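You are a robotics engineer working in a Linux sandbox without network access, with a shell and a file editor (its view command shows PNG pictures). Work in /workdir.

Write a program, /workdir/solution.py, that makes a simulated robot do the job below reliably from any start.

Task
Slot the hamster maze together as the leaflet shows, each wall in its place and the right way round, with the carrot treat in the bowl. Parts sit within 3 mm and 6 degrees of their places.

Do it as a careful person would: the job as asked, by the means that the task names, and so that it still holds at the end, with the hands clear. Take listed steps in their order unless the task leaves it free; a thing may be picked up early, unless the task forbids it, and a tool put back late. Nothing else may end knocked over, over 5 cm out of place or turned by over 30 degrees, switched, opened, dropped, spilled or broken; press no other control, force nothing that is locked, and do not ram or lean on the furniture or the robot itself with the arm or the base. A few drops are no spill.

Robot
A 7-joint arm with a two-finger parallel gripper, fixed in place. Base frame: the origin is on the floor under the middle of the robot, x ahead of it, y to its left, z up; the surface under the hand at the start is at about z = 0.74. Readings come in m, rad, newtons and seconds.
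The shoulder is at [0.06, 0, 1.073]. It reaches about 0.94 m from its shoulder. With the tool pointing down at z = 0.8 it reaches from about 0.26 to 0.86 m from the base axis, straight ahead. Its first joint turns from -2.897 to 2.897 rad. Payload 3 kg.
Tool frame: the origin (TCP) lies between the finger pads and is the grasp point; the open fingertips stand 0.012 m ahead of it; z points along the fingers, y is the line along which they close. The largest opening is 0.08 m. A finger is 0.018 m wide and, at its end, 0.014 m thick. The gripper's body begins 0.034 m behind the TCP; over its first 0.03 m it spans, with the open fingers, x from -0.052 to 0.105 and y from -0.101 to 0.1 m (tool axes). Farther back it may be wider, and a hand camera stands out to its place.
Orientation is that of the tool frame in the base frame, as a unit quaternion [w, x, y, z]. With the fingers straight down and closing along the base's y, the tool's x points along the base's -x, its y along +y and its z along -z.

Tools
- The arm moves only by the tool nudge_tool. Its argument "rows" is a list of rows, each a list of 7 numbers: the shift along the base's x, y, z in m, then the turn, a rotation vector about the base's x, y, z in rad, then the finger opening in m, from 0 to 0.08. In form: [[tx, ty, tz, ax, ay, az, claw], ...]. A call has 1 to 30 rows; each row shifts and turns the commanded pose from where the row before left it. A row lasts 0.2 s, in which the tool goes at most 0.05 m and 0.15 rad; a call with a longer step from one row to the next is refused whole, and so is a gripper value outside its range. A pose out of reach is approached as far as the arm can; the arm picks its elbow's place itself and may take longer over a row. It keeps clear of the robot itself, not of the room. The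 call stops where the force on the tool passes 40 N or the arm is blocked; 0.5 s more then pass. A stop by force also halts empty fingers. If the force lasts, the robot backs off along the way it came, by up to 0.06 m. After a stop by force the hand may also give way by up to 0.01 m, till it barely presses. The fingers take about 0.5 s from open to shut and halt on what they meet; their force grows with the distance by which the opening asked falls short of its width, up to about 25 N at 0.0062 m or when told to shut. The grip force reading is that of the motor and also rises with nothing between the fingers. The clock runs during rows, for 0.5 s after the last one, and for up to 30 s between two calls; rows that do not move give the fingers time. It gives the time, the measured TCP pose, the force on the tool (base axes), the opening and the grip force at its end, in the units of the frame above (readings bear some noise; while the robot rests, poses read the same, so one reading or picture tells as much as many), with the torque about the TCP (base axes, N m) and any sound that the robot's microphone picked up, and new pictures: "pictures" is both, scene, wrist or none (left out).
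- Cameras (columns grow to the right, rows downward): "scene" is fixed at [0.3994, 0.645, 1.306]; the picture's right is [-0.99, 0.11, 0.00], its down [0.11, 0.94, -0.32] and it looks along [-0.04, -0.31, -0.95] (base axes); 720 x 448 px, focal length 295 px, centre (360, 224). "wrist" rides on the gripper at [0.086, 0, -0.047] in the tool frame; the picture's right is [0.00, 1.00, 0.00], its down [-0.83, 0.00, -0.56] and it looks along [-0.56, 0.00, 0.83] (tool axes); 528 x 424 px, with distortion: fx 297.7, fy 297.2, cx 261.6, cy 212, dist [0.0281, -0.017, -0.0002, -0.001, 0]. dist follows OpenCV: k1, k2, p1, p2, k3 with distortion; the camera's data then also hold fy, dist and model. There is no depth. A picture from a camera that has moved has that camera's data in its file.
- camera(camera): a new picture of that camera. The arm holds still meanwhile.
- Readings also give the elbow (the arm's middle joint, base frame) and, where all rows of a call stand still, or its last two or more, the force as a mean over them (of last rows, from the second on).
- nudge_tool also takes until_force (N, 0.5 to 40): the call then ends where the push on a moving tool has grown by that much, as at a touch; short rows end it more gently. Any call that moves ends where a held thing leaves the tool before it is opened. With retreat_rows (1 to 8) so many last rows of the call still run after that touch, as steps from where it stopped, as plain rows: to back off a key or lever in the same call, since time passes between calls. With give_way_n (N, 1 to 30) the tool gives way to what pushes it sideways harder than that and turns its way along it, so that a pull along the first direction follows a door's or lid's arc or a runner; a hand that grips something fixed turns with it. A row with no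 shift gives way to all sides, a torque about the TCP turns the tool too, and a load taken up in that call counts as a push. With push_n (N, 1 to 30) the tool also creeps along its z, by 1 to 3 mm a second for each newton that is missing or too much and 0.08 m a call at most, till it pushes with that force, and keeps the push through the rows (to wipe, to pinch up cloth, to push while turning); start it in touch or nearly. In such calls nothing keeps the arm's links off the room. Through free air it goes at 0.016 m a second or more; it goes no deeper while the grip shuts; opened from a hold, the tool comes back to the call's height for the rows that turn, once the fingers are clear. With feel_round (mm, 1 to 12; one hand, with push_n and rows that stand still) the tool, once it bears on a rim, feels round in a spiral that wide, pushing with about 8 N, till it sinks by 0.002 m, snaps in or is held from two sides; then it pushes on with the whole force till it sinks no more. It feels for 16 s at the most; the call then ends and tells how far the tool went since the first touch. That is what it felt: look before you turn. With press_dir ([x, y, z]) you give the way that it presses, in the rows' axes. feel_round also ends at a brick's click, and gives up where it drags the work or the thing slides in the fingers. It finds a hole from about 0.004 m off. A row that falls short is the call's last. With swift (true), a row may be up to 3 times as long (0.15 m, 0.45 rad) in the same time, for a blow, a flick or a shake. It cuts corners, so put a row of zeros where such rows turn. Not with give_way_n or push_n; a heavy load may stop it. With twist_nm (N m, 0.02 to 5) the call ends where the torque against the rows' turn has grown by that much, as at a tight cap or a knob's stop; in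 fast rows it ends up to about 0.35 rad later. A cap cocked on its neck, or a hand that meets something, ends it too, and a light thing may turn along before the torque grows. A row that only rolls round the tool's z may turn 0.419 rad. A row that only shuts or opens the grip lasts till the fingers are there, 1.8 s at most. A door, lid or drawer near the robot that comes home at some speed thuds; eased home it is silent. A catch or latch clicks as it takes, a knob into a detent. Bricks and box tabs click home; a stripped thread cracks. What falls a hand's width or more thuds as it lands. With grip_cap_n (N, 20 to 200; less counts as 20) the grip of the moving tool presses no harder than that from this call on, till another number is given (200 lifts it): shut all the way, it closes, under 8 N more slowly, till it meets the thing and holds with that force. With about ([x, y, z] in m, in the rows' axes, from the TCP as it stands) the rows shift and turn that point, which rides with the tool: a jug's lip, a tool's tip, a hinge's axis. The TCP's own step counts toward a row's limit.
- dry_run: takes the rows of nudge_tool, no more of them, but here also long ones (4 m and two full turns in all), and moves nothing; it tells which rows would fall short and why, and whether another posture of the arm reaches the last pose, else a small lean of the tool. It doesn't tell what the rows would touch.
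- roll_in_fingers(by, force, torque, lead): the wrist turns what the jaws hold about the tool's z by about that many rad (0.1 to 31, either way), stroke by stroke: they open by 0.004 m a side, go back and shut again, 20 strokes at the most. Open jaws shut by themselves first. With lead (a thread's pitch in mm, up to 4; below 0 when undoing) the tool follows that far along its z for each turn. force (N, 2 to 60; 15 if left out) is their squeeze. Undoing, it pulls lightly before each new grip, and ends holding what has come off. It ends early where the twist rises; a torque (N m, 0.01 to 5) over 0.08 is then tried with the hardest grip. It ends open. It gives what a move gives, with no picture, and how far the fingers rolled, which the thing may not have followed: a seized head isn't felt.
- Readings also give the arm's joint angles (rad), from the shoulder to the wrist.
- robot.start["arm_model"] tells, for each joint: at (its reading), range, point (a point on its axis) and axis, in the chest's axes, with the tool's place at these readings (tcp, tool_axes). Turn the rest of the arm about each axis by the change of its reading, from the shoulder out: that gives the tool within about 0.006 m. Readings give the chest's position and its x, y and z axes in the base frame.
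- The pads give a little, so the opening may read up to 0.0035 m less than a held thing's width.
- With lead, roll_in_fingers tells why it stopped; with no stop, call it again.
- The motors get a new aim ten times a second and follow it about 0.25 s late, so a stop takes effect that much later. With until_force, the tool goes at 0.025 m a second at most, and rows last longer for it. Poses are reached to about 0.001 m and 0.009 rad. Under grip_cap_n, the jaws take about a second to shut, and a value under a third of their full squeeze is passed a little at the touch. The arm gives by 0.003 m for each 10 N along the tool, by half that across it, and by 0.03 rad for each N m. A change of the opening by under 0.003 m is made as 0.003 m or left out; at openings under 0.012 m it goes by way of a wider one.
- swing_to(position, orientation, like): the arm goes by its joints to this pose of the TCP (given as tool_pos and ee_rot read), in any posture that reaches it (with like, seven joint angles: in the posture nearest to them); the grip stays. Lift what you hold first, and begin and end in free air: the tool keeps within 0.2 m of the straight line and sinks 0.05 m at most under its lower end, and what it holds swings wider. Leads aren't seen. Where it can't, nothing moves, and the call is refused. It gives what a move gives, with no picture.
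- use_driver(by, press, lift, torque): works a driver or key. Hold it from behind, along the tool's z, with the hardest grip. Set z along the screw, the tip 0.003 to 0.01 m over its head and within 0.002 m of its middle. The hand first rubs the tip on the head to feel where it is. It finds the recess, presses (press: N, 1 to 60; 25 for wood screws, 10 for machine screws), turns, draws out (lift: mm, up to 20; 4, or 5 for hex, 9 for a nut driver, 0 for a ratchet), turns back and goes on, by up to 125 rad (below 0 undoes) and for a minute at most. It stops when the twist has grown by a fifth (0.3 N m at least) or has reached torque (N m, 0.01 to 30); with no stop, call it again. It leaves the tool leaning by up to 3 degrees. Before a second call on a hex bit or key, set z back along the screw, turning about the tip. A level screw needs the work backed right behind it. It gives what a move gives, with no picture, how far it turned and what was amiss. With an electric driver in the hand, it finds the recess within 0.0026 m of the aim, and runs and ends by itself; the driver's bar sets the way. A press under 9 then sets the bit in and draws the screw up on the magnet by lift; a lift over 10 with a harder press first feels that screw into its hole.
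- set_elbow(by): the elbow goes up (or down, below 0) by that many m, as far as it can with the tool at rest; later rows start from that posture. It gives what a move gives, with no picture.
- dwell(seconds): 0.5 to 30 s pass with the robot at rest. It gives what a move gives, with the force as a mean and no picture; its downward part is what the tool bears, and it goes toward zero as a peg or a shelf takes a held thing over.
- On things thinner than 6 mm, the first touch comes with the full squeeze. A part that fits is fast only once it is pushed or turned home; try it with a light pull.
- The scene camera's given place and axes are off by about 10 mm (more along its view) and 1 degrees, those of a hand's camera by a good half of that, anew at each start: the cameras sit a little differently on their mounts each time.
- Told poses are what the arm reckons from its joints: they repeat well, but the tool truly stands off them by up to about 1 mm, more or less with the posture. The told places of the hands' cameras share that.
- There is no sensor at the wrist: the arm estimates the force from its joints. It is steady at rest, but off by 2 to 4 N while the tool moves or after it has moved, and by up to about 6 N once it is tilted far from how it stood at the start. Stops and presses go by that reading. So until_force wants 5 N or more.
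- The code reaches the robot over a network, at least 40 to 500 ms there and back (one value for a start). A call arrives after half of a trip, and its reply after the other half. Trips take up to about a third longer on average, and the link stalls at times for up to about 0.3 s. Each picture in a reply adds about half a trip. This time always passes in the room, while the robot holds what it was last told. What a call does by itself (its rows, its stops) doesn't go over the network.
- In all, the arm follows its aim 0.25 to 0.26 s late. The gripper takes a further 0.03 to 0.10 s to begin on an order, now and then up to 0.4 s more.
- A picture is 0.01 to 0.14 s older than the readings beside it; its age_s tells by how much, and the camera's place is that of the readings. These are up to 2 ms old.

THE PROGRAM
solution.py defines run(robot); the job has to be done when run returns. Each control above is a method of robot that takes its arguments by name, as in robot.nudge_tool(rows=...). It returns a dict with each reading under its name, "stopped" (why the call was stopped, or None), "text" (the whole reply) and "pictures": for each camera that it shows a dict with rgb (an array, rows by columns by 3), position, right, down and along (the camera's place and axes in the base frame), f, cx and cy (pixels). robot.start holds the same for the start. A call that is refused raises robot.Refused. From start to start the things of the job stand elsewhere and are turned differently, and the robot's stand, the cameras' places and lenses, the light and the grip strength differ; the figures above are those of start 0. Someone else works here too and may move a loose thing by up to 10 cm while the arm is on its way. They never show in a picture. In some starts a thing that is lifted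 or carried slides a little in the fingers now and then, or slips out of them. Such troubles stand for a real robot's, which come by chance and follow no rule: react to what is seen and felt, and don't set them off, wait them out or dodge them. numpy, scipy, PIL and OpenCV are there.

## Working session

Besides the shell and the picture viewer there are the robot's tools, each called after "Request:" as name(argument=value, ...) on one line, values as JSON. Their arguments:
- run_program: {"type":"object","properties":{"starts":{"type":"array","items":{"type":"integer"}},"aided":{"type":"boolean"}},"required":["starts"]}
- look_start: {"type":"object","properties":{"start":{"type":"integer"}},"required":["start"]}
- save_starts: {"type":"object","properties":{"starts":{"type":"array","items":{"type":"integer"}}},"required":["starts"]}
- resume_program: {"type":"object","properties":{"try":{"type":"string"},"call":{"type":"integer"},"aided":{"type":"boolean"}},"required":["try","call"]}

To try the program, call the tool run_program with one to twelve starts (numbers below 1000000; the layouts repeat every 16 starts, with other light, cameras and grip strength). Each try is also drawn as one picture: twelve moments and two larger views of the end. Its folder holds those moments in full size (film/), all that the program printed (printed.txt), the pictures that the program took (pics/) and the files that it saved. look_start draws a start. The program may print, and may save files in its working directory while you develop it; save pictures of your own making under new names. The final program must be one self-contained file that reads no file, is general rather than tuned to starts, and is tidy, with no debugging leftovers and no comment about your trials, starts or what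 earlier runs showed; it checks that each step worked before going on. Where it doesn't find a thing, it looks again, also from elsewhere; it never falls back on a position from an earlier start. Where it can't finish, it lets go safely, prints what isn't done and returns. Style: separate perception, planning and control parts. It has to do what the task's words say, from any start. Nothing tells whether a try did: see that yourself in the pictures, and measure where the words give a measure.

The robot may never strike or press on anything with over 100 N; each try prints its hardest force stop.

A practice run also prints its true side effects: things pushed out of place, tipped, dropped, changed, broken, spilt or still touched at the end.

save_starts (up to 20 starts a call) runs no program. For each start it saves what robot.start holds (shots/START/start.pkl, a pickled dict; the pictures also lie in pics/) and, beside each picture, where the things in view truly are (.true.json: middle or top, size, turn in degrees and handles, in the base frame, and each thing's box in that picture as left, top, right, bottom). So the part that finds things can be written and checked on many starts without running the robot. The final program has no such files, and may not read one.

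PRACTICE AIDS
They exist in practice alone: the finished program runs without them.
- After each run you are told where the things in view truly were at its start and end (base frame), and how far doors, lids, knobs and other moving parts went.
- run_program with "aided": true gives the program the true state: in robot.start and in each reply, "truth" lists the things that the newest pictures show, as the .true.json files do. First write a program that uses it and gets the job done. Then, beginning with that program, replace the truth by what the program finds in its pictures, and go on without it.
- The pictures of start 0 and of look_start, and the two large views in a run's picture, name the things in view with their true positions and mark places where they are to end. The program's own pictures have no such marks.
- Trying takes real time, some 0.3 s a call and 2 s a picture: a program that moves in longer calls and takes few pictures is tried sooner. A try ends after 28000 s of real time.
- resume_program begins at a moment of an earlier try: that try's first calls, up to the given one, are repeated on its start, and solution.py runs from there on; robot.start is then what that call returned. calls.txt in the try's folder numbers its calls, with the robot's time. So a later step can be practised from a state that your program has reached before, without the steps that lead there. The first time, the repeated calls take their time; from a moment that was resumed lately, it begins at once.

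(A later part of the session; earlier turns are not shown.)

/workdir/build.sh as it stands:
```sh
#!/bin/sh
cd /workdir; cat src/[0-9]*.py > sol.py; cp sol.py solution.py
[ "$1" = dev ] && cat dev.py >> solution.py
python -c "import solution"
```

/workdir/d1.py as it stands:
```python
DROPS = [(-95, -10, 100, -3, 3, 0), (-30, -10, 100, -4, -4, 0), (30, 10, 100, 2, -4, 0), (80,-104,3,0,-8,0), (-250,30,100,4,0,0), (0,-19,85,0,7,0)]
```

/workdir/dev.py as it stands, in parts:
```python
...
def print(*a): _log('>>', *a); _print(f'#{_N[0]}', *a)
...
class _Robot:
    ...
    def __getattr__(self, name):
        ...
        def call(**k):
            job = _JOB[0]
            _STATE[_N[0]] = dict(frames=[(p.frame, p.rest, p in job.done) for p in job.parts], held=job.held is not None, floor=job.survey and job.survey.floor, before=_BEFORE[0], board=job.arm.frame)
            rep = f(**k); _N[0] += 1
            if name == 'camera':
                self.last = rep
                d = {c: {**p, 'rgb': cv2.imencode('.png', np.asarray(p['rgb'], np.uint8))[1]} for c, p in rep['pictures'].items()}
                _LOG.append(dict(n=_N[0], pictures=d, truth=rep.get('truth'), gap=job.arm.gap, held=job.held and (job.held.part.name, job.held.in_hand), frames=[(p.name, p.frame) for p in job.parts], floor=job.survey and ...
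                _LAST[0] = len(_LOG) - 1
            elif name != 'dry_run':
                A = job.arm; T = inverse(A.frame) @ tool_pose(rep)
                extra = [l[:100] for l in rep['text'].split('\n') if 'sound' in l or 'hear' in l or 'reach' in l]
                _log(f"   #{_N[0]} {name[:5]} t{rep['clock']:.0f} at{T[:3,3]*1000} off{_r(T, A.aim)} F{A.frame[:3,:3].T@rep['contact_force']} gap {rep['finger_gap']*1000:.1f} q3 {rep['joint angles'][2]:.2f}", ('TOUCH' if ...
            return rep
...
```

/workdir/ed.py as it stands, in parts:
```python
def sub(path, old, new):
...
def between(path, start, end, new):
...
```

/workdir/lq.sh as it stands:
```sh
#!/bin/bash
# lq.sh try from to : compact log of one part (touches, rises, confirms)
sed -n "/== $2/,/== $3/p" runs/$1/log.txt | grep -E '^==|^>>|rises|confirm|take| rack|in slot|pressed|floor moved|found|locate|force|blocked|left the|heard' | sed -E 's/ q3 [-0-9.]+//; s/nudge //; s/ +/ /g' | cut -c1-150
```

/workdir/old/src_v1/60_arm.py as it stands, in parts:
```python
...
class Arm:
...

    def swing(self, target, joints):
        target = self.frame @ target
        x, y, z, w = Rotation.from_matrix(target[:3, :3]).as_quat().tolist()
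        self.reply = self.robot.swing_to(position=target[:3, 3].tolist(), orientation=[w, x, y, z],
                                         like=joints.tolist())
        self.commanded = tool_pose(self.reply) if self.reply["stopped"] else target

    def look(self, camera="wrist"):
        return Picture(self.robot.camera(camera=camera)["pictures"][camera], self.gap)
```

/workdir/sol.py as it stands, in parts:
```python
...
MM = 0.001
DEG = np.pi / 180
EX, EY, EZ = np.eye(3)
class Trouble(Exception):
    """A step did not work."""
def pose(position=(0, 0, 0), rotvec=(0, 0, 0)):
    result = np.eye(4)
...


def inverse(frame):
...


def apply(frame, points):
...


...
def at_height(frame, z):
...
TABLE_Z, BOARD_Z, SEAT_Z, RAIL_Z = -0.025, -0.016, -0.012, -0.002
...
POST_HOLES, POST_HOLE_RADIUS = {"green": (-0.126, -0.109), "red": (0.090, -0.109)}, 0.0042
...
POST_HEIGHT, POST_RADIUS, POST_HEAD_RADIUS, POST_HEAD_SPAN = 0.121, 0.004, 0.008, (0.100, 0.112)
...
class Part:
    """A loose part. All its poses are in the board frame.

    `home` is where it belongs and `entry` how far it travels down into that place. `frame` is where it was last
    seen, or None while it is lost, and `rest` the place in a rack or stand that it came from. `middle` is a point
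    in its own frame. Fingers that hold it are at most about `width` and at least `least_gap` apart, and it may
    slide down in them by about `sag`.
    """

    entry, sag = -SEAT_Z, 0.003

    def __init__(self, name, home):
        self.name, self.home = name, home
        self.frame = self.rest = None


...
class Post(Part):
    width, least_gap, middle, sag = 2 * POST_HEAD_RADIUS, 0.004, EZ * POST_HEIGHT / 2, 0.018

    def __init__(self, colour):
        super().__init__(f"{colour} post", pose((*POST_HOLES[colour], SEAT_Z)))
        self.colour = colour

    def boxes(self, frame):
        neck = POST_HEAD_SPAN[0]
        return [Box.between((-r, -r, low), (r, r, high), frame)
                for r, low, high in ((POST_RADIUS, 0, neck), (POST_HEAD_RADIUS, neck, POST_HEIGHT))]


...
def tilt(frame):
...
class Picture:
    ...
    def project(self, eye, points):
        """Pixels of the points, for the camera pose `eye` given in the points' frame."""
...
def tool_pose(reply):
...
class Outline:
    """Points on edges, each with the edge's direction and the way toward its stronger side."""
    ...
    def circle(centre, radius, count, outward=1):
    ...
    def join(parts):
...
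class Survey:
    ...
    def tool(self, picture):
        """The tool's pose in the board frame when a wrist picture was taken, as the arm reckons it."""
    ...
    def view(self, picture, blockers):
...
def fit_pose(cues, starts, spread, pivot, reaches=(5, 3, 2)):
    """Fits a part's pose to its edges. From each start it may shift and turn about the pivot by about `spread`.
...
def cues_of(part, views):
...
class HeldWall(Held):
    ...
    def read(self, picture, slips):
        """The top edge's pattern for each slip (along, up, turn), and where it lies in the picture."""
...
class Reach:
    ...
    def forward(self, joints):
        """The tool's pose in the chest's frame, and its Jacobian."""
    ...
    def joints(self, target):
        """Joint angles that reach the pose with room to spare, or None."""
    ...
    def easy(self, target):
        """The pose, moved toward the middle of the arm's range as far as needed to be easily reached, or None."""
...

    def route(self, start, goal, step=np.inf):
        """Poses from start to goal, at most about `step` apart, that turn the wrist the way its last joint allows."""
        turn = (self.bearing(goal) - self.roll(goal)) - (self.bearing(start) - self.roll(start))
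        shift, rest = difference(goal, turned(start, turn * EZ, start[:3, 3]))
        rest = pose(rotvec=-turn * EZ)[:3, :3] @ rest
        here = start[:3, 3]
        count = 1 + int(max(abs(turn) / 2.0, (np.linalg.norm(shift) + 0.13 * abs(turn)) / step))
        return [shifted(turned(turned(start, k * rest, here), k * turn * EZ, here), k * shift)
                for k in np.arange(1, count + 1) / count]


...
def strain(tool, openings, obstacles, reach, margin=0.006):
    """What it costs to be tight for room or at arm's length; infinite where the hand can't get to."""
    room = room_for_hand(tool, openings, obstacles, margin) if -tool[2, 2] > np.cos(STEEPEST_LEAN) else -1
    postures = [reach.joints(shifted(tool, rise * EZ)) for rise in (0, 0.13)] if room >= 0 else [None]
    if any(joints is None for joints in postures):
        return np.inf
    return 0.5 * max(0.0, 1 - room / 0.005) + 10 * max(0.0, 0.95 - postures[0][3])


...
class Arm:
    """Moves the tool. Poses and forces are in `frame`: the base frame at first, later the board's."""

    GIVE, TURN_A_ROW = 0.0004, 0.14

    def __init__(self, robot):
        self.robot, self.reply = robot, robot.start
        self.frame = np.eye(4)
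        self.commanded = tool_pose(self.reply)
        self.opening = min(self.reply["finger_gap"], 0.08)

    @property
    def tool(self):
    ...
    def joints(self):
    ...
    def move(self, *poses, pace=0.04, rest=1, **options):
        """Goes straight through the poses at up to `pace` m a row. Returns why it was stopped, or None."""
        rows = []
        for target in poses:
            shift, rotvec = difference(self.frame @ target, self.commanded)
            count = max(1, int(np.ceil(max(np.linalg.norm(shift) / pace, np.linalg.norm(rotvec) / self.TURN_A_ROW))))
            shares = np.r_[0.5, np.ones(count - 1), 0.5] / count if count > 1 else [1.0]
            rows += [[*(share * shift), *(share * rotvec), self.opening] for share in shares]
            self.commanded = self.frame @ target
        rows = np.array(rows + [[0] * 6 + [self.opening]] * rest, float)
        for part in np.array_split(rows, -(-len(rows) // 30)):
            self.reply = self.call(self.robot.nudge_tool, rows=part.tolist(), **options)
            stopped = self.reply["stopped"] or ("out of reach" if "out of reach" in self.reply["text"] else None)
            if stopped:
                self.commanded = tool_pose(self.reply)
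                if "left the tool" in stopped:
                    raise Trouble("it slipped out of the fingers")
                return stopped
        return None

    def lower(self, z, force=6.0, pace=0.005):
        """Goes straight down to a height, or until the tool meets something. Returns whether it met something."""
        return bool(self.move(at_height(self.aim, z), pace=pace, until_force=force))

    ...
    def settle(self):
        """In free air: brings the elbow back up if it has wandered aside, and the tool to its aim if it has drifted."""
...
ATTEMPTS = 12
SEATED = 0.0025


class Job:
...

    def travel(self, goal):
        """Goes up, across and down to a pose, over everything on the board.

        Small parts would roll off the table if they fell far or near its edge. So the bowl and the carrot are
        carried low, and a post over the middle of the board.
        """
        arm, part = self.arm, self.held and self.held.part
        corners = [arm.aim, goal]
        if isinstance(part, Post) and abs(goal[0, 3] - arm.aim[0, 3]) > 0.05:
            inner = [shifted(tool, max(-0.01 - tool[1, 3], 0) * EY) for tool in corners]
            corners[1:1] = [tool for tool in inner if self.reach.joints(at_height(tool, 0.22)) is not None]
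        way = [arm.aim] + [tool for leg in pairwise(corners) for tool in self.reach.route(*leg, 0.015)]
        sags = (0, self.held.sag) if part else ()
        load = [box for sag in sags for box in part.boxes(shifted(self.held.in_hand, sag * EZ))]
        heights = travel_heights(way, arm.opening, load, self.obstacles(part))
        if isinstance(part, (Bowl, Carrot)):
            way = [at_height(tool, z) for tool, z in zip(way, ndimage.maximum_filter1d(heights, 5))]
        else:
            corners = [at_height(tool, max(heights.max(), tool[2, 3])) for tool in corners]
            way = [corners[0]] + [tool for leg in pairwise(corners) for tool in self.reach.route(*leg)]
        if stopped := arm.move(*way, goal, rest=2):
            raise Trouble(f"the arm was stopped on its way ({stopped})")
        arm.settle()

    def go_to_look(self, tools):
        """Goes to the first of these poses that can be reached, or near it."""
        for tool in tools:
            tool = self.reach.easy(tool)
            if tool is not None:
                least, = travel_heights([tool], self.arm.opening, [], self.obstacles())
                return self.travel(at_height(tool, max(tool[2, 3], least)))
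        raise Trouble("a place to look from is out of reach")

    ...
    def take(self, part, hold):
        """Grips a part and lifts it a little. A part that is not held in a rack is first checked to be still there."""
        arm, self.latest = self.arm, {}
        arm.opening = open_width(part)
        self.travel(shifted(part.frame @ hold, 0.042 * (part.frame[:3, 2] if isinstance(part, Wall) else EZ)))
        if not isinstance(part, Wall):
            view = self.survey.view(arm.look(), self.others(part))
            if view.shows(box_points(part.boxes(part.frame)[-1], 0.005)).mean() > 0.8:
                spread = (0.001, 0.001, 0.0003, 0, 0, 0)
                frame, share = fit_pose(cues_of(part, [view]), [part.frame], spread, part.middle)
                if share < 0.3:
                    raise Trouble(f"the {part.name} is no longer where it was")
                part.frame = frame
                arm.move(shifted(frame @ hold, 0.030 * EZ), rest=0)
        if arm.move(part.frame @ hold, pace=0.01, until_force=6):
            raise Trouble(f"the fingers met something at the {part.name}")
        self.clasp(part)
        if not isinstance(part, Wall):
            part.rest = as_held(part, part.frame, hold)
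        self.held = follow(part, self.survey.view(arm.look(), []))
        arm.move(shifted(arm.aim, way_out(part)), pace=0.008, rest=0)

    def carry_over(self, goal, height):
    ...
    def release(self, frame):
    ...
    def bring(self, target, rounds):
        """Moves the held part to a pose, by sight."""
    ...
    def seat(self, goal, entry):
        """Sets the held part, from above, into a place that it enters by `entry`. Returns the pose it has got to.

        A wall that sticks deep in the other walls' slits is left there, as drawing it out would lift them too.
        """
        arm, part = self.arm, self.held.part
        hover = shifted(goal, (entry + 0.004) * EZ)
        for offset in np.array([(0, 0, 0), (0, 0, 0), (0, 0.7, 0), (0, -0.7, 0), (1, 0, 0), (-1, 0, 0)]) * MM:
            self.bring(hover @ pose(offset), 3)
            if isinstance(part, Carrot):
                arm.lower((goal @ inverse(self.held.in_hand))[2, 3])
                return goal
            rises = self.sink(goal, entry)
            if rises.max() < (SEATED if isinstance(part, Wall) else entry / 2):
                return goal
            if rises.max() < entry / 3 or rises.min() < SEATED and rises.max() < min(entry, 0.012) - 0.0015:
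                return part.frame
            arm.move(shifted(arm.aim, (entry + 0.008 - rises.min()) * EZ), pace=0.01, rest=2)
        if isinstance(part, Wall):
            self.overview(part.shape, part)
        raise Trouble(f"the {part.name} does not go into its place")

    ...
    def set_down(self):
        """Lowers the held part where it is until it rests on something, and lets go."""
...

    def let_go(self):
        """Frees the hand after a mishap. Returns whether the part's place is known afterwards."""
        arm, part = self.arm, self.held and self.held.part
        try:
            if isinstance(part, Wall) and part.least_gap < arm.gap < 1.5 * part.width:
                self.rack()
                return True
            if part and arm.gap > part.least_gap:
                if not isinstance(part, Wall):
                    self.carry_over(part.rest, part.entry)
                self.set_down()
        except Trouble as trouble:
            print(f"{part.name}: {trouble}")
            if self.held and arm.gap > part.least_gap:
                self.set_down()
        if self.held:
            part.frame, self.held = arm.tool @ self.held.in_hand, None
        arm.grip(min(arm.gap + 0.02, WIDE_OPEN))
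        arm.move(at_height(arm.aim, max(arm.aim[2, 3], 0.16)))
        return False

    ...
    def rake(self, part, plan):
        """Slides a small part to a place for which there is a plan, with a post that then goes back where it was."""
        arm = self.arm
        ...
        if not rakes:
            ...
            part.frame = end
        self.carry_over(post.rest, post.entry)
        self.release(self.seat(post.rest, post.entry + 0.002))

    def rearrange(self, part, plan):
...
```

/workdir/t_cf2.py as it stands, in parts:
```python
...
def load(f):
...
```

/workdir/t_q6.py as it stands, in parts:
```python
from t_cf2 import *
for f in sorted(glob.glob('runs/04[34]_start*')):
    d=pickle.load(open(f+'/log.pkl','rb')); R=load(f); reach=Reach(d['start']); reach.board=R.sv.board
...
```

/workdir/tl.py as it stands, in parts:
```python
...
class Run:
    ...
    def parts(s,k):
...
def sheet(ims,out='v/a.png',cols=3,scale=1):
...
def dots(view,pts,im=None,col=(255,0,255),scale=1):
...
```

```bash
cd /workdir && grep -n -B16 -A8 'yellow long wall stood' runs/044_start145/log.txt | sed -E 's/ q3 [-0-9.]+//; s/nudge //; s/ +/ /g' | cut -c1-190; grep '^rack' runs/044_start145/log.txt; echo; grep -n -B8 -A8 'met something at the red' runs/044_start145/log.txt | sed -E 's/ q3 [-0-9.]+//; s/nudge //; s/ +/ /g' | cut -c1-190; echo ---152; grep -n -B10 -A12 'carrot stood' runs/044_start152/log.txt | sed -E 's/ q3 [-0-9.]+//; s/nudge //; s/ +/ /g' | cut -c1-190
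```

```text
188- sight c[-302.6 10.7 43.5] yaw -0.3 roll 0.3 pitch -0.1 
189- #165 t325 at[-262.8 11.3 62.6] off[ 0.7 -0.8 -1.9] [-0.3 -0.1 0. ] F[-0.8 -2.3 -0.9] gap 3.8 
190- #166 t329 at[-262.8 11.3 45.2] off[ 0.7 -0.8 5. ] [-0.4 -0.1 -0.1] F[ 1.3 0.8 -0.8] gap 3.8 TOUCH
191- sight c[-303.1 11.2 25.5] yaw 0.0 roll -0.2 pitch 0.0 
192- rises [0.5 0.4]
193- #168 t331 at[-262.9 11.2 45.2] off[-0.1 -0.1 -0. ] [0. 0. 0.] F[ 0.8 1.2 -1.6] gap 12.9 
194- #169 t333 at[-262.8 11.2 84.6] off[-0. -0.1 -0.6] [0. 0. 0.] F[-1.6 0. -0.9] gap 12.9 
195- #170 t337 at[-64.3 -67.8 300.3] off[-0.5 0.1 -0.3] [ 0.3 -0.2 0.3] F[-2. -0.6 -1.3] gap 12.9 
196- #172 t340 at[-220. -49.3 307.9] off[-0.5 0.6 -0.7] [ 0.2 -0.4 0. ] F[-1.3 -0.2 -3.1] gap 12.9 
197- overview pics 61 62
198- #174 t343 at[-303.5 -3.9 187.5] off[-0.5 0.3 0.3] [ 0. -0.1 -0.1] F[-0.5 0.8 -2. ] gap 12.9 
199- in slot pic63 [-303.2 11. -16. ]
200- take c[-303.2 11. 25. ] yaw 0.0 roll 0.0 pitch -0.0 hold [ 0. 0. 62.] lean -0 
201- #176 t349 at[-303.3 11.9 87.7] off[-0.1 0.9 -0.3] [ 0.2 -0.1 0.1] F[ 0.2 -1.1 -1.4] gap 24.1 
202- #177 t352 at[-303.9 11.3 45.6] off[-0.7 0.3 -0.4] [ 0. -0.1 -0. ] F[-0.8 -0.4 -0.1] gap 24.1 
203- #178 t353 at[-304.3 12. 45.7] off[-1. 1. -0.3] [ 0.1 0.2 -0. ] F[-1.3 -0.4 -1.6] gap 5.9 row 1: the force on the tool passed its limit
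204:>> yellow long wall: the yellow long wall stood in the way of a finger
205- #179 t354 at[-304.1 11.6 45.6] off[ 0.2 -0.4 -0.1] [0. 0. 0.] F[-0.2 0.1 -3.2] gap 25.9 
206- #180 t356 at[-303.8 11.2 160.1] off[ 0.4 -0.7 0.1] [-0. -0. 0.] F[-0.5 0.4 0.6] gap 25.9 
207- #181 t360 at[-63.5 -67.9 301. ] off[0.3 0. 0.4] [-0.3 -0.2 0.2] F[ 0. -1.3 -0.9] gap 25.9 
208- #183 t363 at[-219. -50.3 309.4] off[ 0.4 -0.5 0.8] [-0. -0.1 -0. ] F[-2.3 -0.6 -1.9] gap 25.9 
209- overview pics 64 65
210- #185 t367 at[-63.5 -68.2 301.4] off[ 0.3 -0.3 0.8] [-0. -0.1 0.3] F[ 1.1 -0.3 -2.3] gap 25.9 
211- #186 set_e t368 at[-63.5 -68.2 301.4] off[ 0.3 -0.3 0.8] [-0.1 -0.1 0.3] F[ 1.1 -0.3 -2.3] gap 25.9 out of reach, approached as far as the arm can: row 1
212- #188 t371 at[-219.2 -49.8 309.2] off[0.3 0.1 0.6] [-0.1 -0.1 0.2] F[-1.4 0.1 -2.3] gap 25.9 
rack [('white', [185.0, 16.0], 90), ('red', [320.0, 16.1], 90), ('brown', [230.0, 16.0], 90), ('brown', [365.0, 16.0], 90), ('pink', [275.0, 15.9], 90)]
rack [('blue', [-303.0, -39.0], 0), ('brown', [-302.9, 61.0], 0), ('green', [-303.0, 11.0], 0), ('yellow', [-303.0, 111.0], 0)]

265- #231 t451 at[216.4 -68.5 300.1] off[ 0.2 -0.5 -0.5] [-0.2 0.2 -0.1] F[-1. 1.3 0.7] gap 12.9 
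266- #233 t454 at[ 31.3 -21.1 308.5] off[ 0.3 -0.1 -0.1] [-0. -0. 0.1] F[-2.4 2. -4.1] gap 12.9 
267- overview pics 82 83
268- confirm pic83 white cross wall 0.79 c[-0.1 12. 35.4] yaw 90.0 roll -0.4 pitch 0.0 
269-== red cross wall (call 234)
270- take c[320. 16.1 19. ] yaw 90.0 roll 0.0 pitch -0.0 hold [-10. 0. 50.] lean -0 
271- #235 t460 at[320.8 5.8 76.3] off[ 0.8 -0.3 0.3] [ 0.1 0. -0.2] F[-2.5 1.6 -3.3] gap 24.1 
272- #236 t462 at[320.9 5.5 60.3] off[ 0.9 -0.6 26.3] [ 0.1 0. -0.2] F[-0.3 0.5 -2.1] gap 24.1 TOUCH
273:>> red cross wall: the fingers met something at the red cross wall
274- #237 t463 at[320.7 5.4 60.1] off[-0.1 -0.1 -0.2] [0. 0. 0.] F[-1. 0. -2.6] gap 44.1 
275- #238 t465 at[320.7 5.6 160.4] off[-0.2 0.1 0.4] [0. 0. 0.] F[-0.8 -0.1 -2.4] gap 44.1 
276- #239 t468 at[215.6 -67.6 300.7] off[-0.6 0.4 0.1] [-0. 0.1 0.3] F[ 0.4 -2.1 -2.4] gap 44.1 
277- #241 t471 at[ 30.5 -20.8 309.2] off[-0.5 0.2 0.6] [0. 0.1 0.2] F[-2.1 0.4 -1.7] gap 44.1 
278- overview pics 84 85
279- #243 t474 at[216.1 -67.3 300.3] off[-0.1 0.7 -0.3] [-0.2 -0. 0.3] F[-0.2 -1.1 -0.9] gap 44.1 
280- #245 t477 at[ 30.5 -20.5 309.2] off[-0.5 0.5 0.6] [0.1 0.1 0.2] F[-1.6 -0.2 -2.9] gap 44.1 
281- overview pics 86 87
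---152
63- #57 t120 at[ 169.3 -198.6 202.7] off[-0.7 0.6 -0.5] [ 0.1 -0.1 0.1] F[-0.9 0.7 -1.6] gap 43.3 
64- #59 t123 at[ 86.4 -160.4 99.5] off[-1.1 0.1 -0.6] [-0. 0.1 0.1] F[-1.4 -0. -1.1] gap 43.3 
65- #61 t126 at[ 137.3 -131.5 99.4] off[-0.6 -0.1 -0.7] [-0. 0.2 -0. ] F[-0.1 1.2 -1.9] gap 43.3 
66- locate pic24 0.60 c[ 112.9 -144.9 -8.2] yaw 36.3 roll -0.0 pitch 0.0
67- found pic24 c[ 112.9 -144.9 -8.2] yaw 36.3 roll -0.0 pitch 0.0 
68- take c[ 112.9 -144.9 -8.2] yaw 36.3 roll -0.0 pitch 0.0 hold [ 0. 0. 12.5] lean -0 
69- #63 t130 at[ 111.9 -144.8 45.3] off[-1. 0.1 -1. ] [-0.1 0.2 0.1] F[ 0.2 1.2 -1.4] gap 31.3 
70- #65 t131 at[ 111.6 -144.7 33.5] off[-0.4 0.2 -0.8] [-0. 0.3 0.2] F[-2.4 0.7 -2.5] gap 31.3 
71- #66 t133 at[ 111.4 -144.2 4.1] off[-0.5 0.7 -0.2] [-0.1 0.2 0.1] F[-1.3 1.6 0.1] gap 31.3 
72- #67 t134 at[ 111.4 -144.3 4.2] off[-0.5 0.6 -0.1] [0.1 0.4 0.2] F[-0.9 1.4 -1.4] gap 17.9 row 1: the force on the tool passed its limit
73:>> carrot: the carrot stood in the way of a finger
74- #68 t135 at[ 111.4 -144.2 4.5] off[0. 0.1 0.3] [-0. -0.1 0. ] F[-1.2 1.8 -1.5] gap 37.9 
75- #69 t137 at[ 111.2 -144.6 160.2] off[-0.2 -0.3 0.2] [-0. -0.1 0. ] F[ 0.5 1.5 -1.7] gap 37.9 
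76- #70 t140 at[-63.5 -68. 300.4] off[ 0.3 -0.1 -0.2] [-0.2 -0.2 0.2] F[-0.3 2. -0.7] gap 37.9 
77- #72 t143 at[-237. 23.4 308.4] off[ 0.3 0.2 -0.2] [-0.2 -0. -0.3] F[-2.7 -1.8 -1.9] gap 37.9 
78- overview pics 26 27
79- #74 t148 at[ 171.1 -198.9 203.2] off[1.1 0.3 0. ] [-0.2 -0.1 -0. ] F[-1.6 0.1 -1.1] gap 37.9 
80- #76 t151 at[ 88.3 -162.6 99.8] off[ 0.6 0.8 -0.3] [-0.1 0.1 -0.2] F[-1.1 0.1 -1.8] gap 37.9 
81- #78 t154 at[ 138.2 -134.6 100.2] off[ 0.1 -0.3 0.1] [0.1 0. 0.2] F[ 0.3 1.5 -2.5] gap 37.9 
82- locate pic30 0.60 c[ 113.4 -147.4 -8.1] yaw 19.2 roll -0.0 pitch 0.0
83- found pic30 c[ 113.4 -147.4 -8.1] yaw 19.2 roll -0.0 pitch 0.0 
84- take c[ 113.4 -147.4 -8.1] yaw 19.2 roll -0.0 pitch 0.0 hold [ 0. 0. 12.5] lean -0 
85- #80 t158 at[ 114.4 -147. 46.4] off[1. 0.3 0. ] [-0.1 -0.4 0.3] F[-1.3 0.7 -2.2] gap 30.9 
```

```bash
cd /workdir && sed -n '/== red post/,/== green post/p' runs/044_start151/log.txt | grep -v 'camer' | sed -E 's/ q3 [-0-9.]+//; s/nudge //; s/ +/ /g; s/off\[[^]]*\] \[[^]]*\]//' | cut -c1-130 | head -90; ./lq.sh 044_start148 "red cross" "pink cross"; ./lq.sh 044_start151 "green long" "yellow long";./lq.sh 044_start157 "red post" "green post"
```

```text
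== red post (call 290)
 take c[-300. -109. 44.5] yaw 0.0 roll 0.0 pitch -0.0 hold [ 0. 0. 89.7] lean -0 
 #291 t518 at[-298.9 -109.7 115.4]  F[-0.6 -0.5 1.4] gap 32.0 
 #292 set_e t519 at[-299.2 -109.2 115.5]  F[-1.1 0.4 -0.1] gap 32.0 out of reach, approached as far as the arm can: row 1
 #294 t520 at[-300.2 -109.3 103.1]  F[-1. 0.1 2. ] gap 32.0 
 #295 t523 at[-300.3 -109.3 72.9]  F[ 0.1 -1.8 -0.2] gap 32.0 
 #296 t524 at[-300.3 -109.3 73. ]  F[ 0.1 -1.8 0.1] gap 7.9 
 #298 t526 at[-300.3 -109.5 88.2]  F[-0.4 -0.8 0.8] gap 7.9 
 #299 t532 at[ 90.7 -110.4 116.9]  F[-2.1 0.8 1.2] gap 7.9 
 sight c[ 91. -109.7 88.1] yaw 90.7 roll -0.1 pitch 0.1 
 #301 t534 at[ 89.4 -109. 93.4]  F[ 0.1 -1.3 0.3] gap 7.9 
 sight c[ 89.5 -108. 64.8] yaw 89.7 roll -0.1 pitch 0.0 
 #303 t536 at[ 90.7 -109.9 93.5]  F[-0.7 -0.3 0.7] gap 7.9 
 sight c[ 90.6 -109. 65. ] yaw 89.7 roll -0.1 pitch 0.0 
 #305 t537 at[ 89.8 -110.6 92.5]  F[0.1 0.1 2.1] gap 7.9 
 #306 t539 at[ 90.2 -110. 89.2]  F[-0.8 -1.6 0.5] gap 7.9 TOUCH
 rises [12.1 12.1]
 #307 t541 at[ 90.3 -110.3 96.9]  F[-0.6 -0.3 0.7] gap 7.9 
 sight c[ 90.4 -109.7 68. ] yaw 90.2 roll -0.1 pitch 0.0 
 #309 t542 at[ 89.3 -109.8 93.6]  F[-2.1 0.5 0.9] gap 7.9 
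 sight c[ 89.4 -108.8 65.2] yaw 90.3 roll -0.1 pitch 0.0 
 #311 t544 at[ 90.3 -110.3 92.5]  F[-0.6 -0.6 0.8] gap 7.9 
 sight c[ 89.9 -109.1 64. ] yaw 89.7 roll 0.3 pitch -0.2 
 #313 t546 at[ 90.5 -109.4 93.3]  F[-0.5 0.8 1.6] gap 7.9 
 #314 t547 at[ 90.4 -109.5 89.2]  F[-1.1 -0.2 1.1] gap 7.9 TOUCH
 rises [12.1 12.1]
 #315 t549 at[ 90.1 -109.5 97.2]  F[-0.3 0.6 1.6] gap 7.9 
 sight c[ 90.5 -109. 68.2] yaw 89.7 roll -0.2 pitch -0.1 
 #317 t550 at[ 89.5 -109.1 93.7]  F[-1.8 -0.3 1.4] gap 7.9 
 sight c[ 89.4 -108.5 64.8] yaw 90.2 roll 0.1 pitch 0.3 
 #319 t552 at[ 88.7 -109.7 92.7]  F[-1.3 0.4 0.3] gap 7.9 
 sight c[ 88.8 -108.7 63.9] yaw 90.2 roll 0.1 pitch 0.3 
 #321 t554 at[ 89.3 -110.6 93.7]  F[-0.1 0.1 -0.5] gap 7.9 
 #322 t555 at[ 89.8 -110.2 89. ]  F[-0.9 1.4 1.8] gap 7.9 TOUCH
 rises [11.9 11.9]
 #323 t557 at[ 89.6 -110.3 97.2]  F[-1.1 0.4 0.3] gap 7.9 
 sight c[ 89.6 -109.7 68.4] yaw 89.7 roll 0.2 pitch -0.4 
 #325 t558 at[ 90.5 -109.6 93.1]  F[ 0. -0.7 1.3] gap 7.9 
 sight c[ 90.6 -108.7 64.7] yaw 90.2 roll -0.2 pitch -0.1 
 #327 t560 at[ 90.5 -109.5 93.2]  F[-1. -0.8 0.5] gap 7.9 
 sight c[ 90.5 -108.7 64.9] yaw 89.7 roll 0.1 pitch 0.3 
 #329 t562 at[ 90.8 -110.1 92.6]  F[-0.8 0.6 0.9] gap 7.9 
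 #330 t563 at[ 91.2 -109.8 89.1]  F[-0. 1.6 1.5] gap 7.9 TOUCH
 rises [12. 12.]
 #331 t565 at[ 90.8 -110.7 96.9]  F[ 0. -0.6 2.3] gap 7.9 
 sight c[ 90.8 -109.9 68.1] yaw 90.2 roll -0.2 pitch -0.1 
 #333 t566 at[ 89.8 -108.5 93.6]  F[-2.1 0.1 1.1] gap 7.9 
 sight c[ 89.8 -107.8 65. ] yaw 89.9 roll 0.1 pitch -0.2 
 #335 t568 at[ 89.8 -108.5 92.8]  F[-1.7 0.1 1.6] gap 7.9 
 sight c[ 89.8 -107.8 64. ] yaw 89.9 roll 0.1 pitch -0.2 
 #337 t570 at[ 90.3 -109. 93.7]  F[-0.6 -0.4 0.9] gap 7.9 
 #338 t572 at[ 90.8 -108.9 89.2]  F[-0.4 -0.4 2.9] gap 7.9 TOUCH
 rises [12.1 12.1]
 #339 t573 at[ 90.5 -108.9 97. ]  F[-0.4 -0.8 2. ] gap 7.9 
 sight c[ 91. -108.3 68. ] yaw 89.9 roll -0.3 pitch 0.1 
 #341 t574 at[ 89.8 -110.1 93.2]  F[-0.9 -0.9 1.1] gap 7.9 
 sight c[ 89.6 -109.3 64.9] yaw 89.9 roll 0.4 pitch 0.2 
 #343 t576 at[ 89.1 -111.3 93.3]  F[-0.5 0.6 -0.4] gap 7.9 
 sight c[ 89. -110.1 64.9] yaw 90.4 roll 0.1 pitch -0.2 
 #345 t578 at[ 90.5 -110.7 92.1]  F[-0.6 -0.1 0.8] gap 7.9 
 #346 t580 at[ 90.6 -110.4 89.2]  F[-0.5 0.2 2.9] gap 7.9 TOUCH
 rises [12.1 12.1]
 #347 t581 at[ 90.2 -111.2 96.4]  F[-0. 0. 1.] gap 7.9 
>> red post: the red post does not go into its place
 #348 t587 at[-300.1 -110.1 112.4]  F[-0.4 0.4 1.9] gap 7.9 
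 #349 t589 at[-300.5 -109.5 89. ]  F[-1.1 -0. 1. ] gap 7.9 TOUCH
 #350 t590 at[-300.5 -109.5 88.9]  F[-1.1 0.5 0.5] gap 24.8 
 #351 t592 at[-300. -110. 128.8]  F[-1.2 0.4 2. ] gap 24.8 
 #352 t593 at[-300.1 -109.9 128.7]  F[-1.1 0.4 2.1] gap 44.9 
 #353 t594 at[-299.8 -109.9 160.2]  F[-1.1 -2.3 0.5] gap 44.9 
 #354 t598 at[-63. -68.3 300.8]  F[-2.4 -1.1 0.9] gap 44.9 
 #356 t601 at[-233.4 8.2 308.3]  F[0.4 1.3 0.3] gap 44.9 
 overview pics 124 125
 #358 t605 at[-272.4 -217.2 233.2]  F[-0.5 0.8 1. ] gap 44.9 
 #360 t607 at[-166.4 -217.5 232.8]  F[-1.2 -1.1 0.8] gap 44.9 
 #362 t611 at[-399.6 -60.5 127.2]  F[-1.2 0.9 0.4] gap 44.9 
 #364 t614 at[-349.3 -31. 127. ]  F[-1.3 -0.9 1.3] gap 44.9 
 locate pic129 0.43 c[-339.2 -75. 8.5] yaw -130.2 roll 84.5 pitch -0.0
 found pic129 c[-339.2 -75. 8.5] yaw -130.2 roll 84.5 pitch -0.0 
 take c[-339.2 -75. 8.5] yaw -130.2 roll 84.5 pitch -0.0 hold [ 0. 8.5 106. ] lean 45 
 #366 t620 at[-373.2 -47.1 63.6]  F[-0.2 1.6 -0.3] gap 31.7 
>> red post: the red post is no longer where it was
 #368 t622 at[-373.1 -47.1 63.7]  F[-0.4 1.6 -0.3] gap 51.8 
 #369 t623 at[-372.7 -47. 160. ]  F[-0.4 1.5 0.2] gap 51.8 
 #370 t627 at[-63.2 -68.2 300.3]  F[-2. 0.8 0.6] gap 51.8 
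 #372 t630 at[-233.9 8.4 308.2]  F[-1.2 0.4 -0.8] gap 51.8 
 overview pics 131 132
 #374 t634 at[-472.9 -217.2 233.2]  F[ 0.8 0.3 -0.3] gap 51.8 
 #376 t637 at[-367.1 -217.2 232.8]  F[-1.5 -0.8 1.1] gap 51.8 
 #378 t640 at[-409.1 -48.3 115.2]  F[-0.1 0.4 1.6] gap 51.8 
== red cross wall (call 187)
 take c[320. 16. 19.] yaw 90.0 roll 0.0 pitch -0.0 hold [-50. 0. 59.] lean 10 
 rack
 rises [ 0.1 -0.3]
 in slot pic77 [185. 16.7 -16. ]
 take c[185. 16.7 19. ] yaw 90.0 roll 0.0 pitch -0.0 hold [ 0. 0. 59.] lean -0 
 rises [-1.1 -0. ]
 confirm pic84 red cross wall 0.71 c[-59.7 11.3 34.9] yaw 90.1 roll 0.2 pitch -0.0 
== brown cross wall (call 236)
 take c[230. 16. 19.] yaw 90.0 roll 0.0 pitch -0.0 hold [-5. 0. 59.] lean -0 
 rises [-0.2 -0.4]
 confirm pic91 brown cross wall 0.70 c[-119.6 11.4 34.8] yaw 90.1 roll 0.9 pitch -0.0 
== brown cross wall (call 256)
 take c[365. 15.9 19. ] yaw 90.0 roll 0.0 pitch -0.0 hold [-50. 0. 59.] lean 20 
 rack
 rises [-0.3 -0.3]
 in slot pic100 [185. 16.7 -16. ]
 take c[185. 16.7 19. ] yaw 90.0 roll 0.0 pitch -0.0 hold [ 0. 0. 59.] lean -0 
 rises [-0.3 -0.2]
 confirm pic107 brown cross wall 0.65 c[120.3 10.9 34.9] yaw 89.9 roll 0.1 pitch 0.0 
== pink cross wall (call 303)
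== green long wall (call 124)
 take c[-303. 11. 25.] yaw 0.0 roll 0.0 pitch -0.0 hold [ 0. 0. 62.] lean -0 
 rises [11.4 11.5]
 rises [11.2 11.6]
 rises [9.9 0. ]
 rises [10.9 -0.4]
 rises [ 9.8 -0.3]
 rises [-1.2 -0.1]
 confirm pic61 green long wall 0.54 c[ 0.4 -78.5 28.8] yaw -0.1 roll -0.8 pitch -0.0 
== yellow long wall (call 165)
== red post (call 270)
 take c[-300. -109. 44.5] yaw 0.0 roll 0.0 pitch -0.0 hold [ 0. 0. 89.7] lean -0 
 rises [11.6 11.6]
 rises [-0.3 -0.3]
 confirm pic105 red post 0.62 c[ 88.3 -105.4 48.6] yaw 90.0 roll -1.5 pitch 3.6 
 confirm pic108 red post 0.66 c[ 89.8 -109.2 48.8] yaw 90.0 roll -0.1 pitch 0.0 
== green post (call 311)
```

```bash
cd /workdir && cat > t_p.py <<'EOF'
from t_cf2 import *
R=load('runs/044_start151')
ks=[k for k,l in enumerate(R.log) if l['held'] and l['held'][0]=='red post']; print(ks)
ims=[]
for k in [ks[0]-2,ks[0]-1,ks[0],ks[2],ks[-1],ks[-8]][:6]:
    v=R.view(k,11); h=R.log[k]['held'] or R.log[ks[0]]['held']; fr=v.tool@h[1] if k>=ks[0]-1 else R.parts(k)[11].frame
    pts=np.vstack([apply(fr,Outline.circle(0*EZ,.004,16).points),apply(fr,np.outer(np.linspace(0,.09,20),EZ)),Outline.circle((*POST_HOLES['red'],0),.0042,16).points])
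    im=dots(v,pts,scale=3); c=(v.picture.project(v.eye,fr[:3,3])*3).astype(int)
    ims.append(im[max(c[1]-150,0):c[1]+250,c[0]-150:c[0]+150])
sheet(ims,cols=6)
EOF
python t_p.py
```

```text
[106, 107, 108, 109, 110, 111, 112, 113, 114, 115, 116, 117, 118, 119, 120, 121, 122, 123, 139, 140, 141]
```

View /workdir/v/a.png

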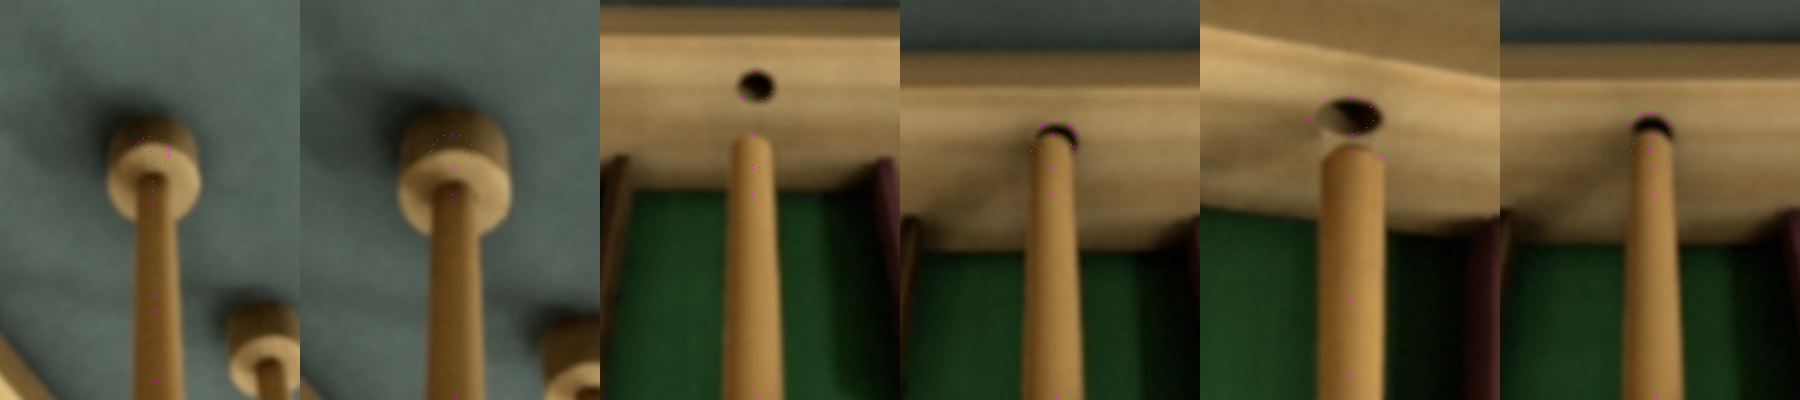

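```bash
cd /workdir && cat > t_p.py <<'EOF'
from t_cf2 import *
for f in sorted(glob.glob('runs/04[34]_start*')):
    R=load(f); txt=open(f+'/log.txt').read(); out=[]
    for i,name in ((11,'red post'),(12,'green post')):
        ks=[k for k,l in enumerate(R.log) if l['held'] and l['held'][0]==name]
        if not ks: continue
        part=R.parts(ks[0])[i]; h=R.log[ks[0]]['held'][1]; pivot=inverse(h)[:3,3]; res=[]
        for k in ks[:3]:
            if not np.allclose(R.log[k]['held'][1],h): continue
            v=R.view(k,i); cues=cues_of(part,[v])
            fr,sh=fit_pose(cues,[v.tool@h@pose(pivot,t*DEG*EY)@pose(-pivot) for t in (-3,0,3)],(0.0002,0.0002,0.0002,0.01,0.03,0),pivot)
            d=(inverse(v.tool)@fr)[:3,3]-h[:3,3]; res.append(f"{d[0]*1000:+.1f},{d[1]*1000:+.1f}({sh:.1f})")
        sec=txt[txt.index('== '+name):]; sec=sec[:sec.index('confirm')] if 'confirm' in sec else sec
        out.append(' '.join(res)+' r'+str([round(float(x)) for x in re.findall(r'rises \[ *(\S+)',sec)][:4]))
    print(f[-3:],' | '.join(out))
EOF
python t_p.py
```

```text
136 -0.0,-0.5(0.7) -0.5,-0.3(0.8) +0.7,-0.3(0.7) r[0] | -0.4,-0.2(0.7) -1.1,-0.3(0.6) -1.1,-0.3(0.7) r[-1]
137 -0.5,+0.4(0.6) +0.3,+0.5(0.7) +0.2,+0.5(0.7) r[0] | +0.3,+0.4(0.6) +0.8,+0.4(0.7) +0.8,+0.4(0.7) r[0]
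138 +1.0,+0.1(0.7) +1.1,+0.1(0.7) +1.2,+0.2(0.7) r[0] | -0.3,-0.5(0.6) +1.2,+0.0(0.7) r[0]
139 +0.3,+0.1(0.7) +0.9,+0.6(0.9) +0.9,+0.6(0.7) r[2] | +0.1,+0.2(0.7) +0.7,+0.1(0.7) +0.5,+0.3(0.7) r[2]
140 +1.0,+0.5(0.6) +0.9,+0.3(0.7) +1.0,+0.4(0.7) r[0] | +0.9,+0.6(0.6) +1.2,+0.3(0.7) +1.3,+0.2(0.7) r[12, 0]
141 -0.7,-0.1(0.8) -0.7,-0.1(0.8) -0.6,+0.0(0.7) r[0] | +1.0,+0.5(0.6) -0.3,-0.3(0.7) -0.4,-0.2(0.7) r[0]
142 -0.4,-0.2(0.6) +0.7,+0.2(0.8) +0.8,+0.2(0.9) r[12, 0] | +0.5,-0.1(0.7) +1.1,+0.1(0.7) +1.0,+0.0(0.7) r[0]
143 +1.2,+0.2(0.8) +1.0,+0.3(0.8) +1.0,+0.3(0.8) r[0] | +0.3,+0.3(0.7) +0.7,+0.1(0.7) +0.8,+0.3(0.6) r[0]
144 +0.8,+0.5(0.7) +0.9,+0.1(0.8) +0.9,+0.1(0.8) r[0] | -0.2,+0.1(0.7) +0.8,+0.1(0.8) +0.7,+0.1(0.8) r[0]
147 -0.5,+0.4(0.7) +0.2,+0.4(0.8) +3.6,+0.2(0.7) r[0] | +2.0,+0.1(0.6) +1.1,+0.3(0.7) +2.2,+0.4(0.7) r[2]
149 -0.7,-0.3(0.7) +0.7,+0.0(0.8) +0.7,+0.0(0.8) r[0] | -0.4,-0.2(0.7) +0.7,+0.0(0.8) +0.5,+0.0(0.8) r[0]
150 +5.3,+0.4(0.7) +0.7,+0.2(0.8) +0.7,+0.2(0.8) r[0] | +0.8,+0.4(0.8) +0.6,+0.3(0.9) +0.6,+0.3(0.8) r[0]
145 -1.8,-0.4(0.7) -1.7,-0.3(0.7) -0.1,+0.1(0.7) r[0] | -2.5,-0.1(0.5) -1.3,-0.2(0.6) -1.3,+0.0(0.7) r[-3]
146 -1.4,-0.5(0.7) +0.1,+0.2(0.8) +0.1,+0.0(0.7) r[1] | -0.7,-0.2(0.7) +0.6,+0.1(0.7) +0.6,+0.2(0.8) r[0]
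148 -0.2,+0.0(0.7) -1.4,+0.0(0.7) -1.0,-0.1(0.7) r[0] | +0.4,+0.1(0.6) -0.3,-0.1(0.7) -0.1,-0.1(0.7) r[0]
151 +0.1,-0.9(0.5) +1.6,-0.3(0.6) +1.7,-0.2(0.6) r[12, 12, 12, 12] | +0.3,-0.7(0.6) +1.3,-0.2(0.5) +1.4,-0.3(0.5) r[0]
152 +1.7,-0.5(0.6) +1.7,-0.1(0.7) +1.7,-0.2(0.6) r[11, 11, -1] | +1.1,-0.7(0.6) +0.3,-0.3(0.6) +2.4,-0.2(0.7) r[1]
153 +0.3,+0.2(0.7) +0.9,+0.1(0.7) +0.8,+0.1(0.8) r[0] | -0.2,-0.2(0.5) +1.0,+0.1(0.7) +0.9,+0.1(0.7) r[0]
154 +1.4,+0.2(0.7) +1.5,+0.3(0.8) +1.5,+0.3(0.7) r[11, -1] | +5.4,-0.0(0.6) +0.7,+0.1(0.7) +1.0,+0.2(0.6) r[-1]
155 
156 +0.5,+0.1(0.6) +0.6,+0.4(0.8) +0.7,+0.3(0.7) r[0] | -0.6,-0.1(0.4) +0.5,+0.1(0.7) +0.5,+0.1(0.7) r[0]
157 +1.2,+0.5(0.7) +1.3,+0.6(0.8) +1.3,+0.6(0.8) r[12, 0] | +0.2,-0.0(0.7) +1.0,+0.3(0.7) +1.1,+0.4(0.7) r[0]
158 +1.5,+0.4(0.8) +1.4,+0.3(0.8) +1.2,+0.3(0.8) r[0] | +1.3,+0.6(0.7) +1.0,+0.1(0.7) +1.1,+0.3(0.8) r[12, 0]
159 +5.6,-0.2(0.6) +0.8,+0.3(0.7) +0.8,+0.3(0.7) r[0] | +5.7,-0.6(0.5) +0.9,+0.3(0.5) +1.1,-0.2(0.6) r[0]
```

```bash
cd /workdir && cat > e.py <<'EOF'
from ed import *
# wrist: keep away from the stretched posture, and free it when it is at the end of its range
sub(L,'''    def route(self, start''','''    def lifted(self, joints, height):
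        """The poses through which the shoulder lifts the tool to a height, as the other joints come off their ends."""
        way, ease = [], np.clip(joints, self.low, self.high) - joints
        for turn in np.arange(0.05, 1.0, 0.05):
            tool, _ = self.forward(joints + min(turn / 0.2, 1) * ease - turn * np.eye(7)[1])
            way.append(inverse(self.board) @ self.chest @ tool)
            if way[-1][2, 3] > height:
                break
        return way

    def route(self, start''')
sub(L,'''    """What it costs to be tight for room or at arm's length; infinite where the hand can't get to."""''','''    """What it costs to be tight for room, at arm's length, or with the wrist so straight that it may flip over.

    It is infinite where the hand can't get to.
    """''')
sub(L,'''    return 0.5 * max(0.0, 1 - room / 0.005) + 10 * max(0.0, 0.95 - postures[0][3])''','''    elbow, twist, wrist = postures[0][3:6]
    return 0.5 * max(0.0, 1 - room / 0.005) + 10 * max(0.0, 0.95 - elbow) + 3 * max(0.0, 0.25 - wrist * np.cos(twist))''')
sub(A,'''    GIVE, TURN_A_ROW = 0.0004, 0.14
''','''    GIVE, TURN_A_ROW, OUT_OF_REACH = 0.0004, 0.14, "out of reach"
''')
sub(A,'''("out of reach" if "out of reach" in self.reply["text"] else None)''','''(self.OUT_OF_REACH if self.OUT_OF_REACH in self.reply["text"] else None)''')
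sub(A,'''    def lower(self''','''    def swing(self, target, joints):
        """Goes to a pose by the joints, into the posture that is nearest to the given one."""
        goal = self.frame @ target
        x, y, z, w = Rotation.from_matrix(goal[:3, :3]).as_quat().tolist()
        self.reply = self.call(self.robot.swing_to, position=goal[:3, 3].tolist(), orientation=[w, x, y, z],
                               like=joints.tolist())
        self.commanded = tool_pose(self.reply)

    def lower(self''')
sub(J,'''    def travel(self, goal):
        """Goes up, across and down to a pose, over everything on the board.
''','''    def way_to(self, goal):
        """The way up, across and down to a pose, over everything on the board.
''')
between(J,'''            way = [at_height(tool, z) for tool, z in zip(way, ndimage''','''    def go_to_look(''','''            return [at_height(tool, z) for tool, z in zip(way, ndimage.maximum_filter1d(heights, 5))] + [goal]
        corners = [at_height(tool, max(heights.max(), tool[2, 3])) for tool in corners]
        return [corners[0]] + [tool for leg in pairwise(corners) for tool in self.reach.route(*leg)] + [goal]

    def travel(self, goal):
        """Goes to a pose. If a joint comes to its end on the way, the arm is lifted and swung into a better posture."""
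        arm = self.arm
        stopped = arm.move(*self.way_to(goal), rest=2)
        if stopped == arm.OUT_OF_REACH and (above := self.reach.easy(at_height(goal, SWING_HEIGHT))) is not None:
            arm.move(*self.reach.lifted(arm.joints, SWING_HEIGHT))
            if arm.tool[2, 3] > SWING_HEIGHT - 0.08:
                arm.swing(above, self.reach.joints(above))
                stopped = arm.move(*self.way_to(goal), rest=2)
        if stopped:
            raise Trouble(f"the arm was stopped on its way ({stopped})")
        arm.settle()

''')
sub(J,'''SEATED = 0.0025
''','''SEATED, SWING_HEIGHT = 0.0025, 0.35
''')
# posts: wider search for the hole, and seat them when putting them back
sub(K,'''    slide down in them by about `sag`.
    """

    entry, sag = -SEAT_Z, 0.003
''','''    slide down in them by about `sag`. `aims` are the offsets (mm along and across the jaws) at which it is offered
    to its place, one after the other.
    """

    entry, sag = -SEAT_Z, 0.003
    aims = (0, 0), (0, 0), (0, 0.7), (0, -0.7), (1, 0), (-1, 0)
''')
sub(K,'''EZ * POST_HEIGHT / 2, 0.018
''','''EZ * POST_HEIGHT / 2, 0.018
    aims = (0, 0), (1.2, 0), (-1.2, 0), (2.2, 0), (0.6, 0.9), (0.6, -0.9), (-2.2, 0), (3.3, 0), (-3.3, 0)
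''')
sub(J,'''        for offset in np.array([(0, 0, 0), (0, 0, 0), (0, 0.7, 0), (0, -0.7, 0), (1, 0, 0), (-1, 0, 0)]) * MM:
            self.bring(hover @ pose(offset), 3)''','''        for along, across in np.array(part.aims) * MM:
            self.bring(hover @ pose((along, across, 0)), 3)''')
sub(J,'''    def let_go(self):''','''    def put_back(self):
        """Puts a small part back where it was taken from."""
        part = self.held.part
        self.carry_over(part.rest, part.entry)
        if isinstance(part, Post) and tilt(part.rest) < 10 * DEG:
            self.release(self.seat(part.rest, part.entry + 0.002))
        else:
            self.set_down()

    def let_go(self):''')
sub(J,'''                if not isinstance(part, Wall):
                    self.carry_over(part.rest, part.entry)
                self.set_down()
''','''                (self.set_down if isinstance(part, Wall) else self.put_back)()
''')
sub(J,'''        self.carry_over(post.rest, post.entry)
        self.release(self.seat(post.rest, post.entry + 0.002))
''','''        self.put_back()
''')
s=open('dev.py').read()
s=s.replace("q3 {rep['joint angles'][2]:.2f}","q3 {rep['joint angles'][2]:.2f} w{rep['joint angles'][4]:.1f},{rep['joint angles'][5]:.1f}")
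open('dev.py','w').write(s)
EOF
python e.py && ./build.sh dev && python lint.py 120; cat d_one.py; sed -i -E 's|s/ q3 \[-0-9.\]\+//|s/ q3 [-0-9.]+ (w[-0-9.,]+)?//|' lq.sh; echo 'COUNT=2' > d1.py; python mkres.py 044_start155 49 d_one.py d1.py
```

```text
unused run
local likeliest {'row'}
local measure {'view'}
long []

def _few(self):
    self.prepare()
    for part in [p for p in self.parts if p not in self.done][:COUNT]:
        ok = self.fit(part); print('fit', part.name, ok, _truth(part))
        if not ok: break
        self.done.append(part)
Job.build = _few
044_start155 [0, 0, 0, 0, 0, 0, 0, 0, 0, 0, 0, 0, 0]
```

Request:
resume_program(try="044_start155", call=49)

```text
start 155: the program ran to its end; ended at 140 s after 29 calls; force stops 0; side effects: none; picture: runs/045_start155/film.png
truly, at the start (base frame, m): green long wall middle [0.317, 0.566, 0.79], turned -45.0 degrees; yellow long wall middle [0.388, 0.637, 0.79], turned -45.0 degrees; blue long wall middle [0.282, 0.531, 0.79], turned -45.0 degrees; brown long wall middle [0.353, 0.602, 0.79], turned -45.0 degrees; brown cross wall middle [0.698, 0.193, 0.784], turned -45.0 degrees; red cross wall middle [0.762, 0.129, 0.784], turned -45.0 degrees; white cross wall middle [0.666, 0.225, 0.784], turned -45.0 degrees; pink cross wall middle [0.73, 0.161, 0.784], turned -45.0 degrees; brown cross wall middle [0.793, 0.098, 0.784], turned -45.0 degrees; green marker post middle [0.192, 0.522, 0.809], turned -45.0 degrees; red marker post middle [0.235, 0.479, 0.809], turned -45.0 degrees; treat bowl middle [0.256, 0.433, 0.762], turned -34.0 degrees; carrot treat middle [0.477, 0.153, 0.756], turned -30.0 degrees; maze floor middle [0.524, 0.344, 0.757], turned -45.0 degrees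; hamster maze work board middle [0.5, 0.349, 0.752], turned -45.0 degrees
truly, at the end (base frame, m): green long wall middle [0.317, 0.566, 0.79], turned -45.0 degrees; yellow long wall middle [0.388, 0.637, 0.79], turned -45.0 degrees; blue long wall middle [0.282, 0.531, 0.79], turned -45.0 degrees; brown long wall middle [0.353, 0.602, 0.79], turned -45.0 degrees; brown cross wall middle [0.698, 0.193, 0.784], turned -45.0 degrees; red cross wall middle [0.762, 0.129, 0.784], turned -45.0 degrees; white cross wall middle [0.666, 0.225, 0.784], turned -45.0 degrees; pink cross wall middle [0.73, 0.161, 0.784], turned -45.0 degrees; brown cross wall middle [0.793, 0.098, 0.784], turned -45.0 degrees; green marker post middle [0.192, 0.522, 0.809], turned -45.0 degrees; red marker post middle [0.235, 0.479, 0.809], turned -45.0 degrees; treat bowl middle [0.552, 0.246, 0.766], turned -110.0 degrees; carrot treat middle [0.553, 0.246, 0.765], turned -45.0 degrees; maze floor middle [0.524, 0.344, 0.757], turned -45.0 degrees; hamster maze work board middle [0.5, 0.349, 0.752], turned -45.0 degrees; leaflet middle [0.767, 0.503, 0.873], turned -40.0 degrees
#49 fit bowl True 
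#78 fit carrot True 
#78 Not in place: blue long wall, brown long wall, green long wall, yellow long wall, white cross wall, red cross wall, brown cross wall, brown cross wall, pink cross wall, red post, green post.
calls [0, 29] pics 9 real 34
```

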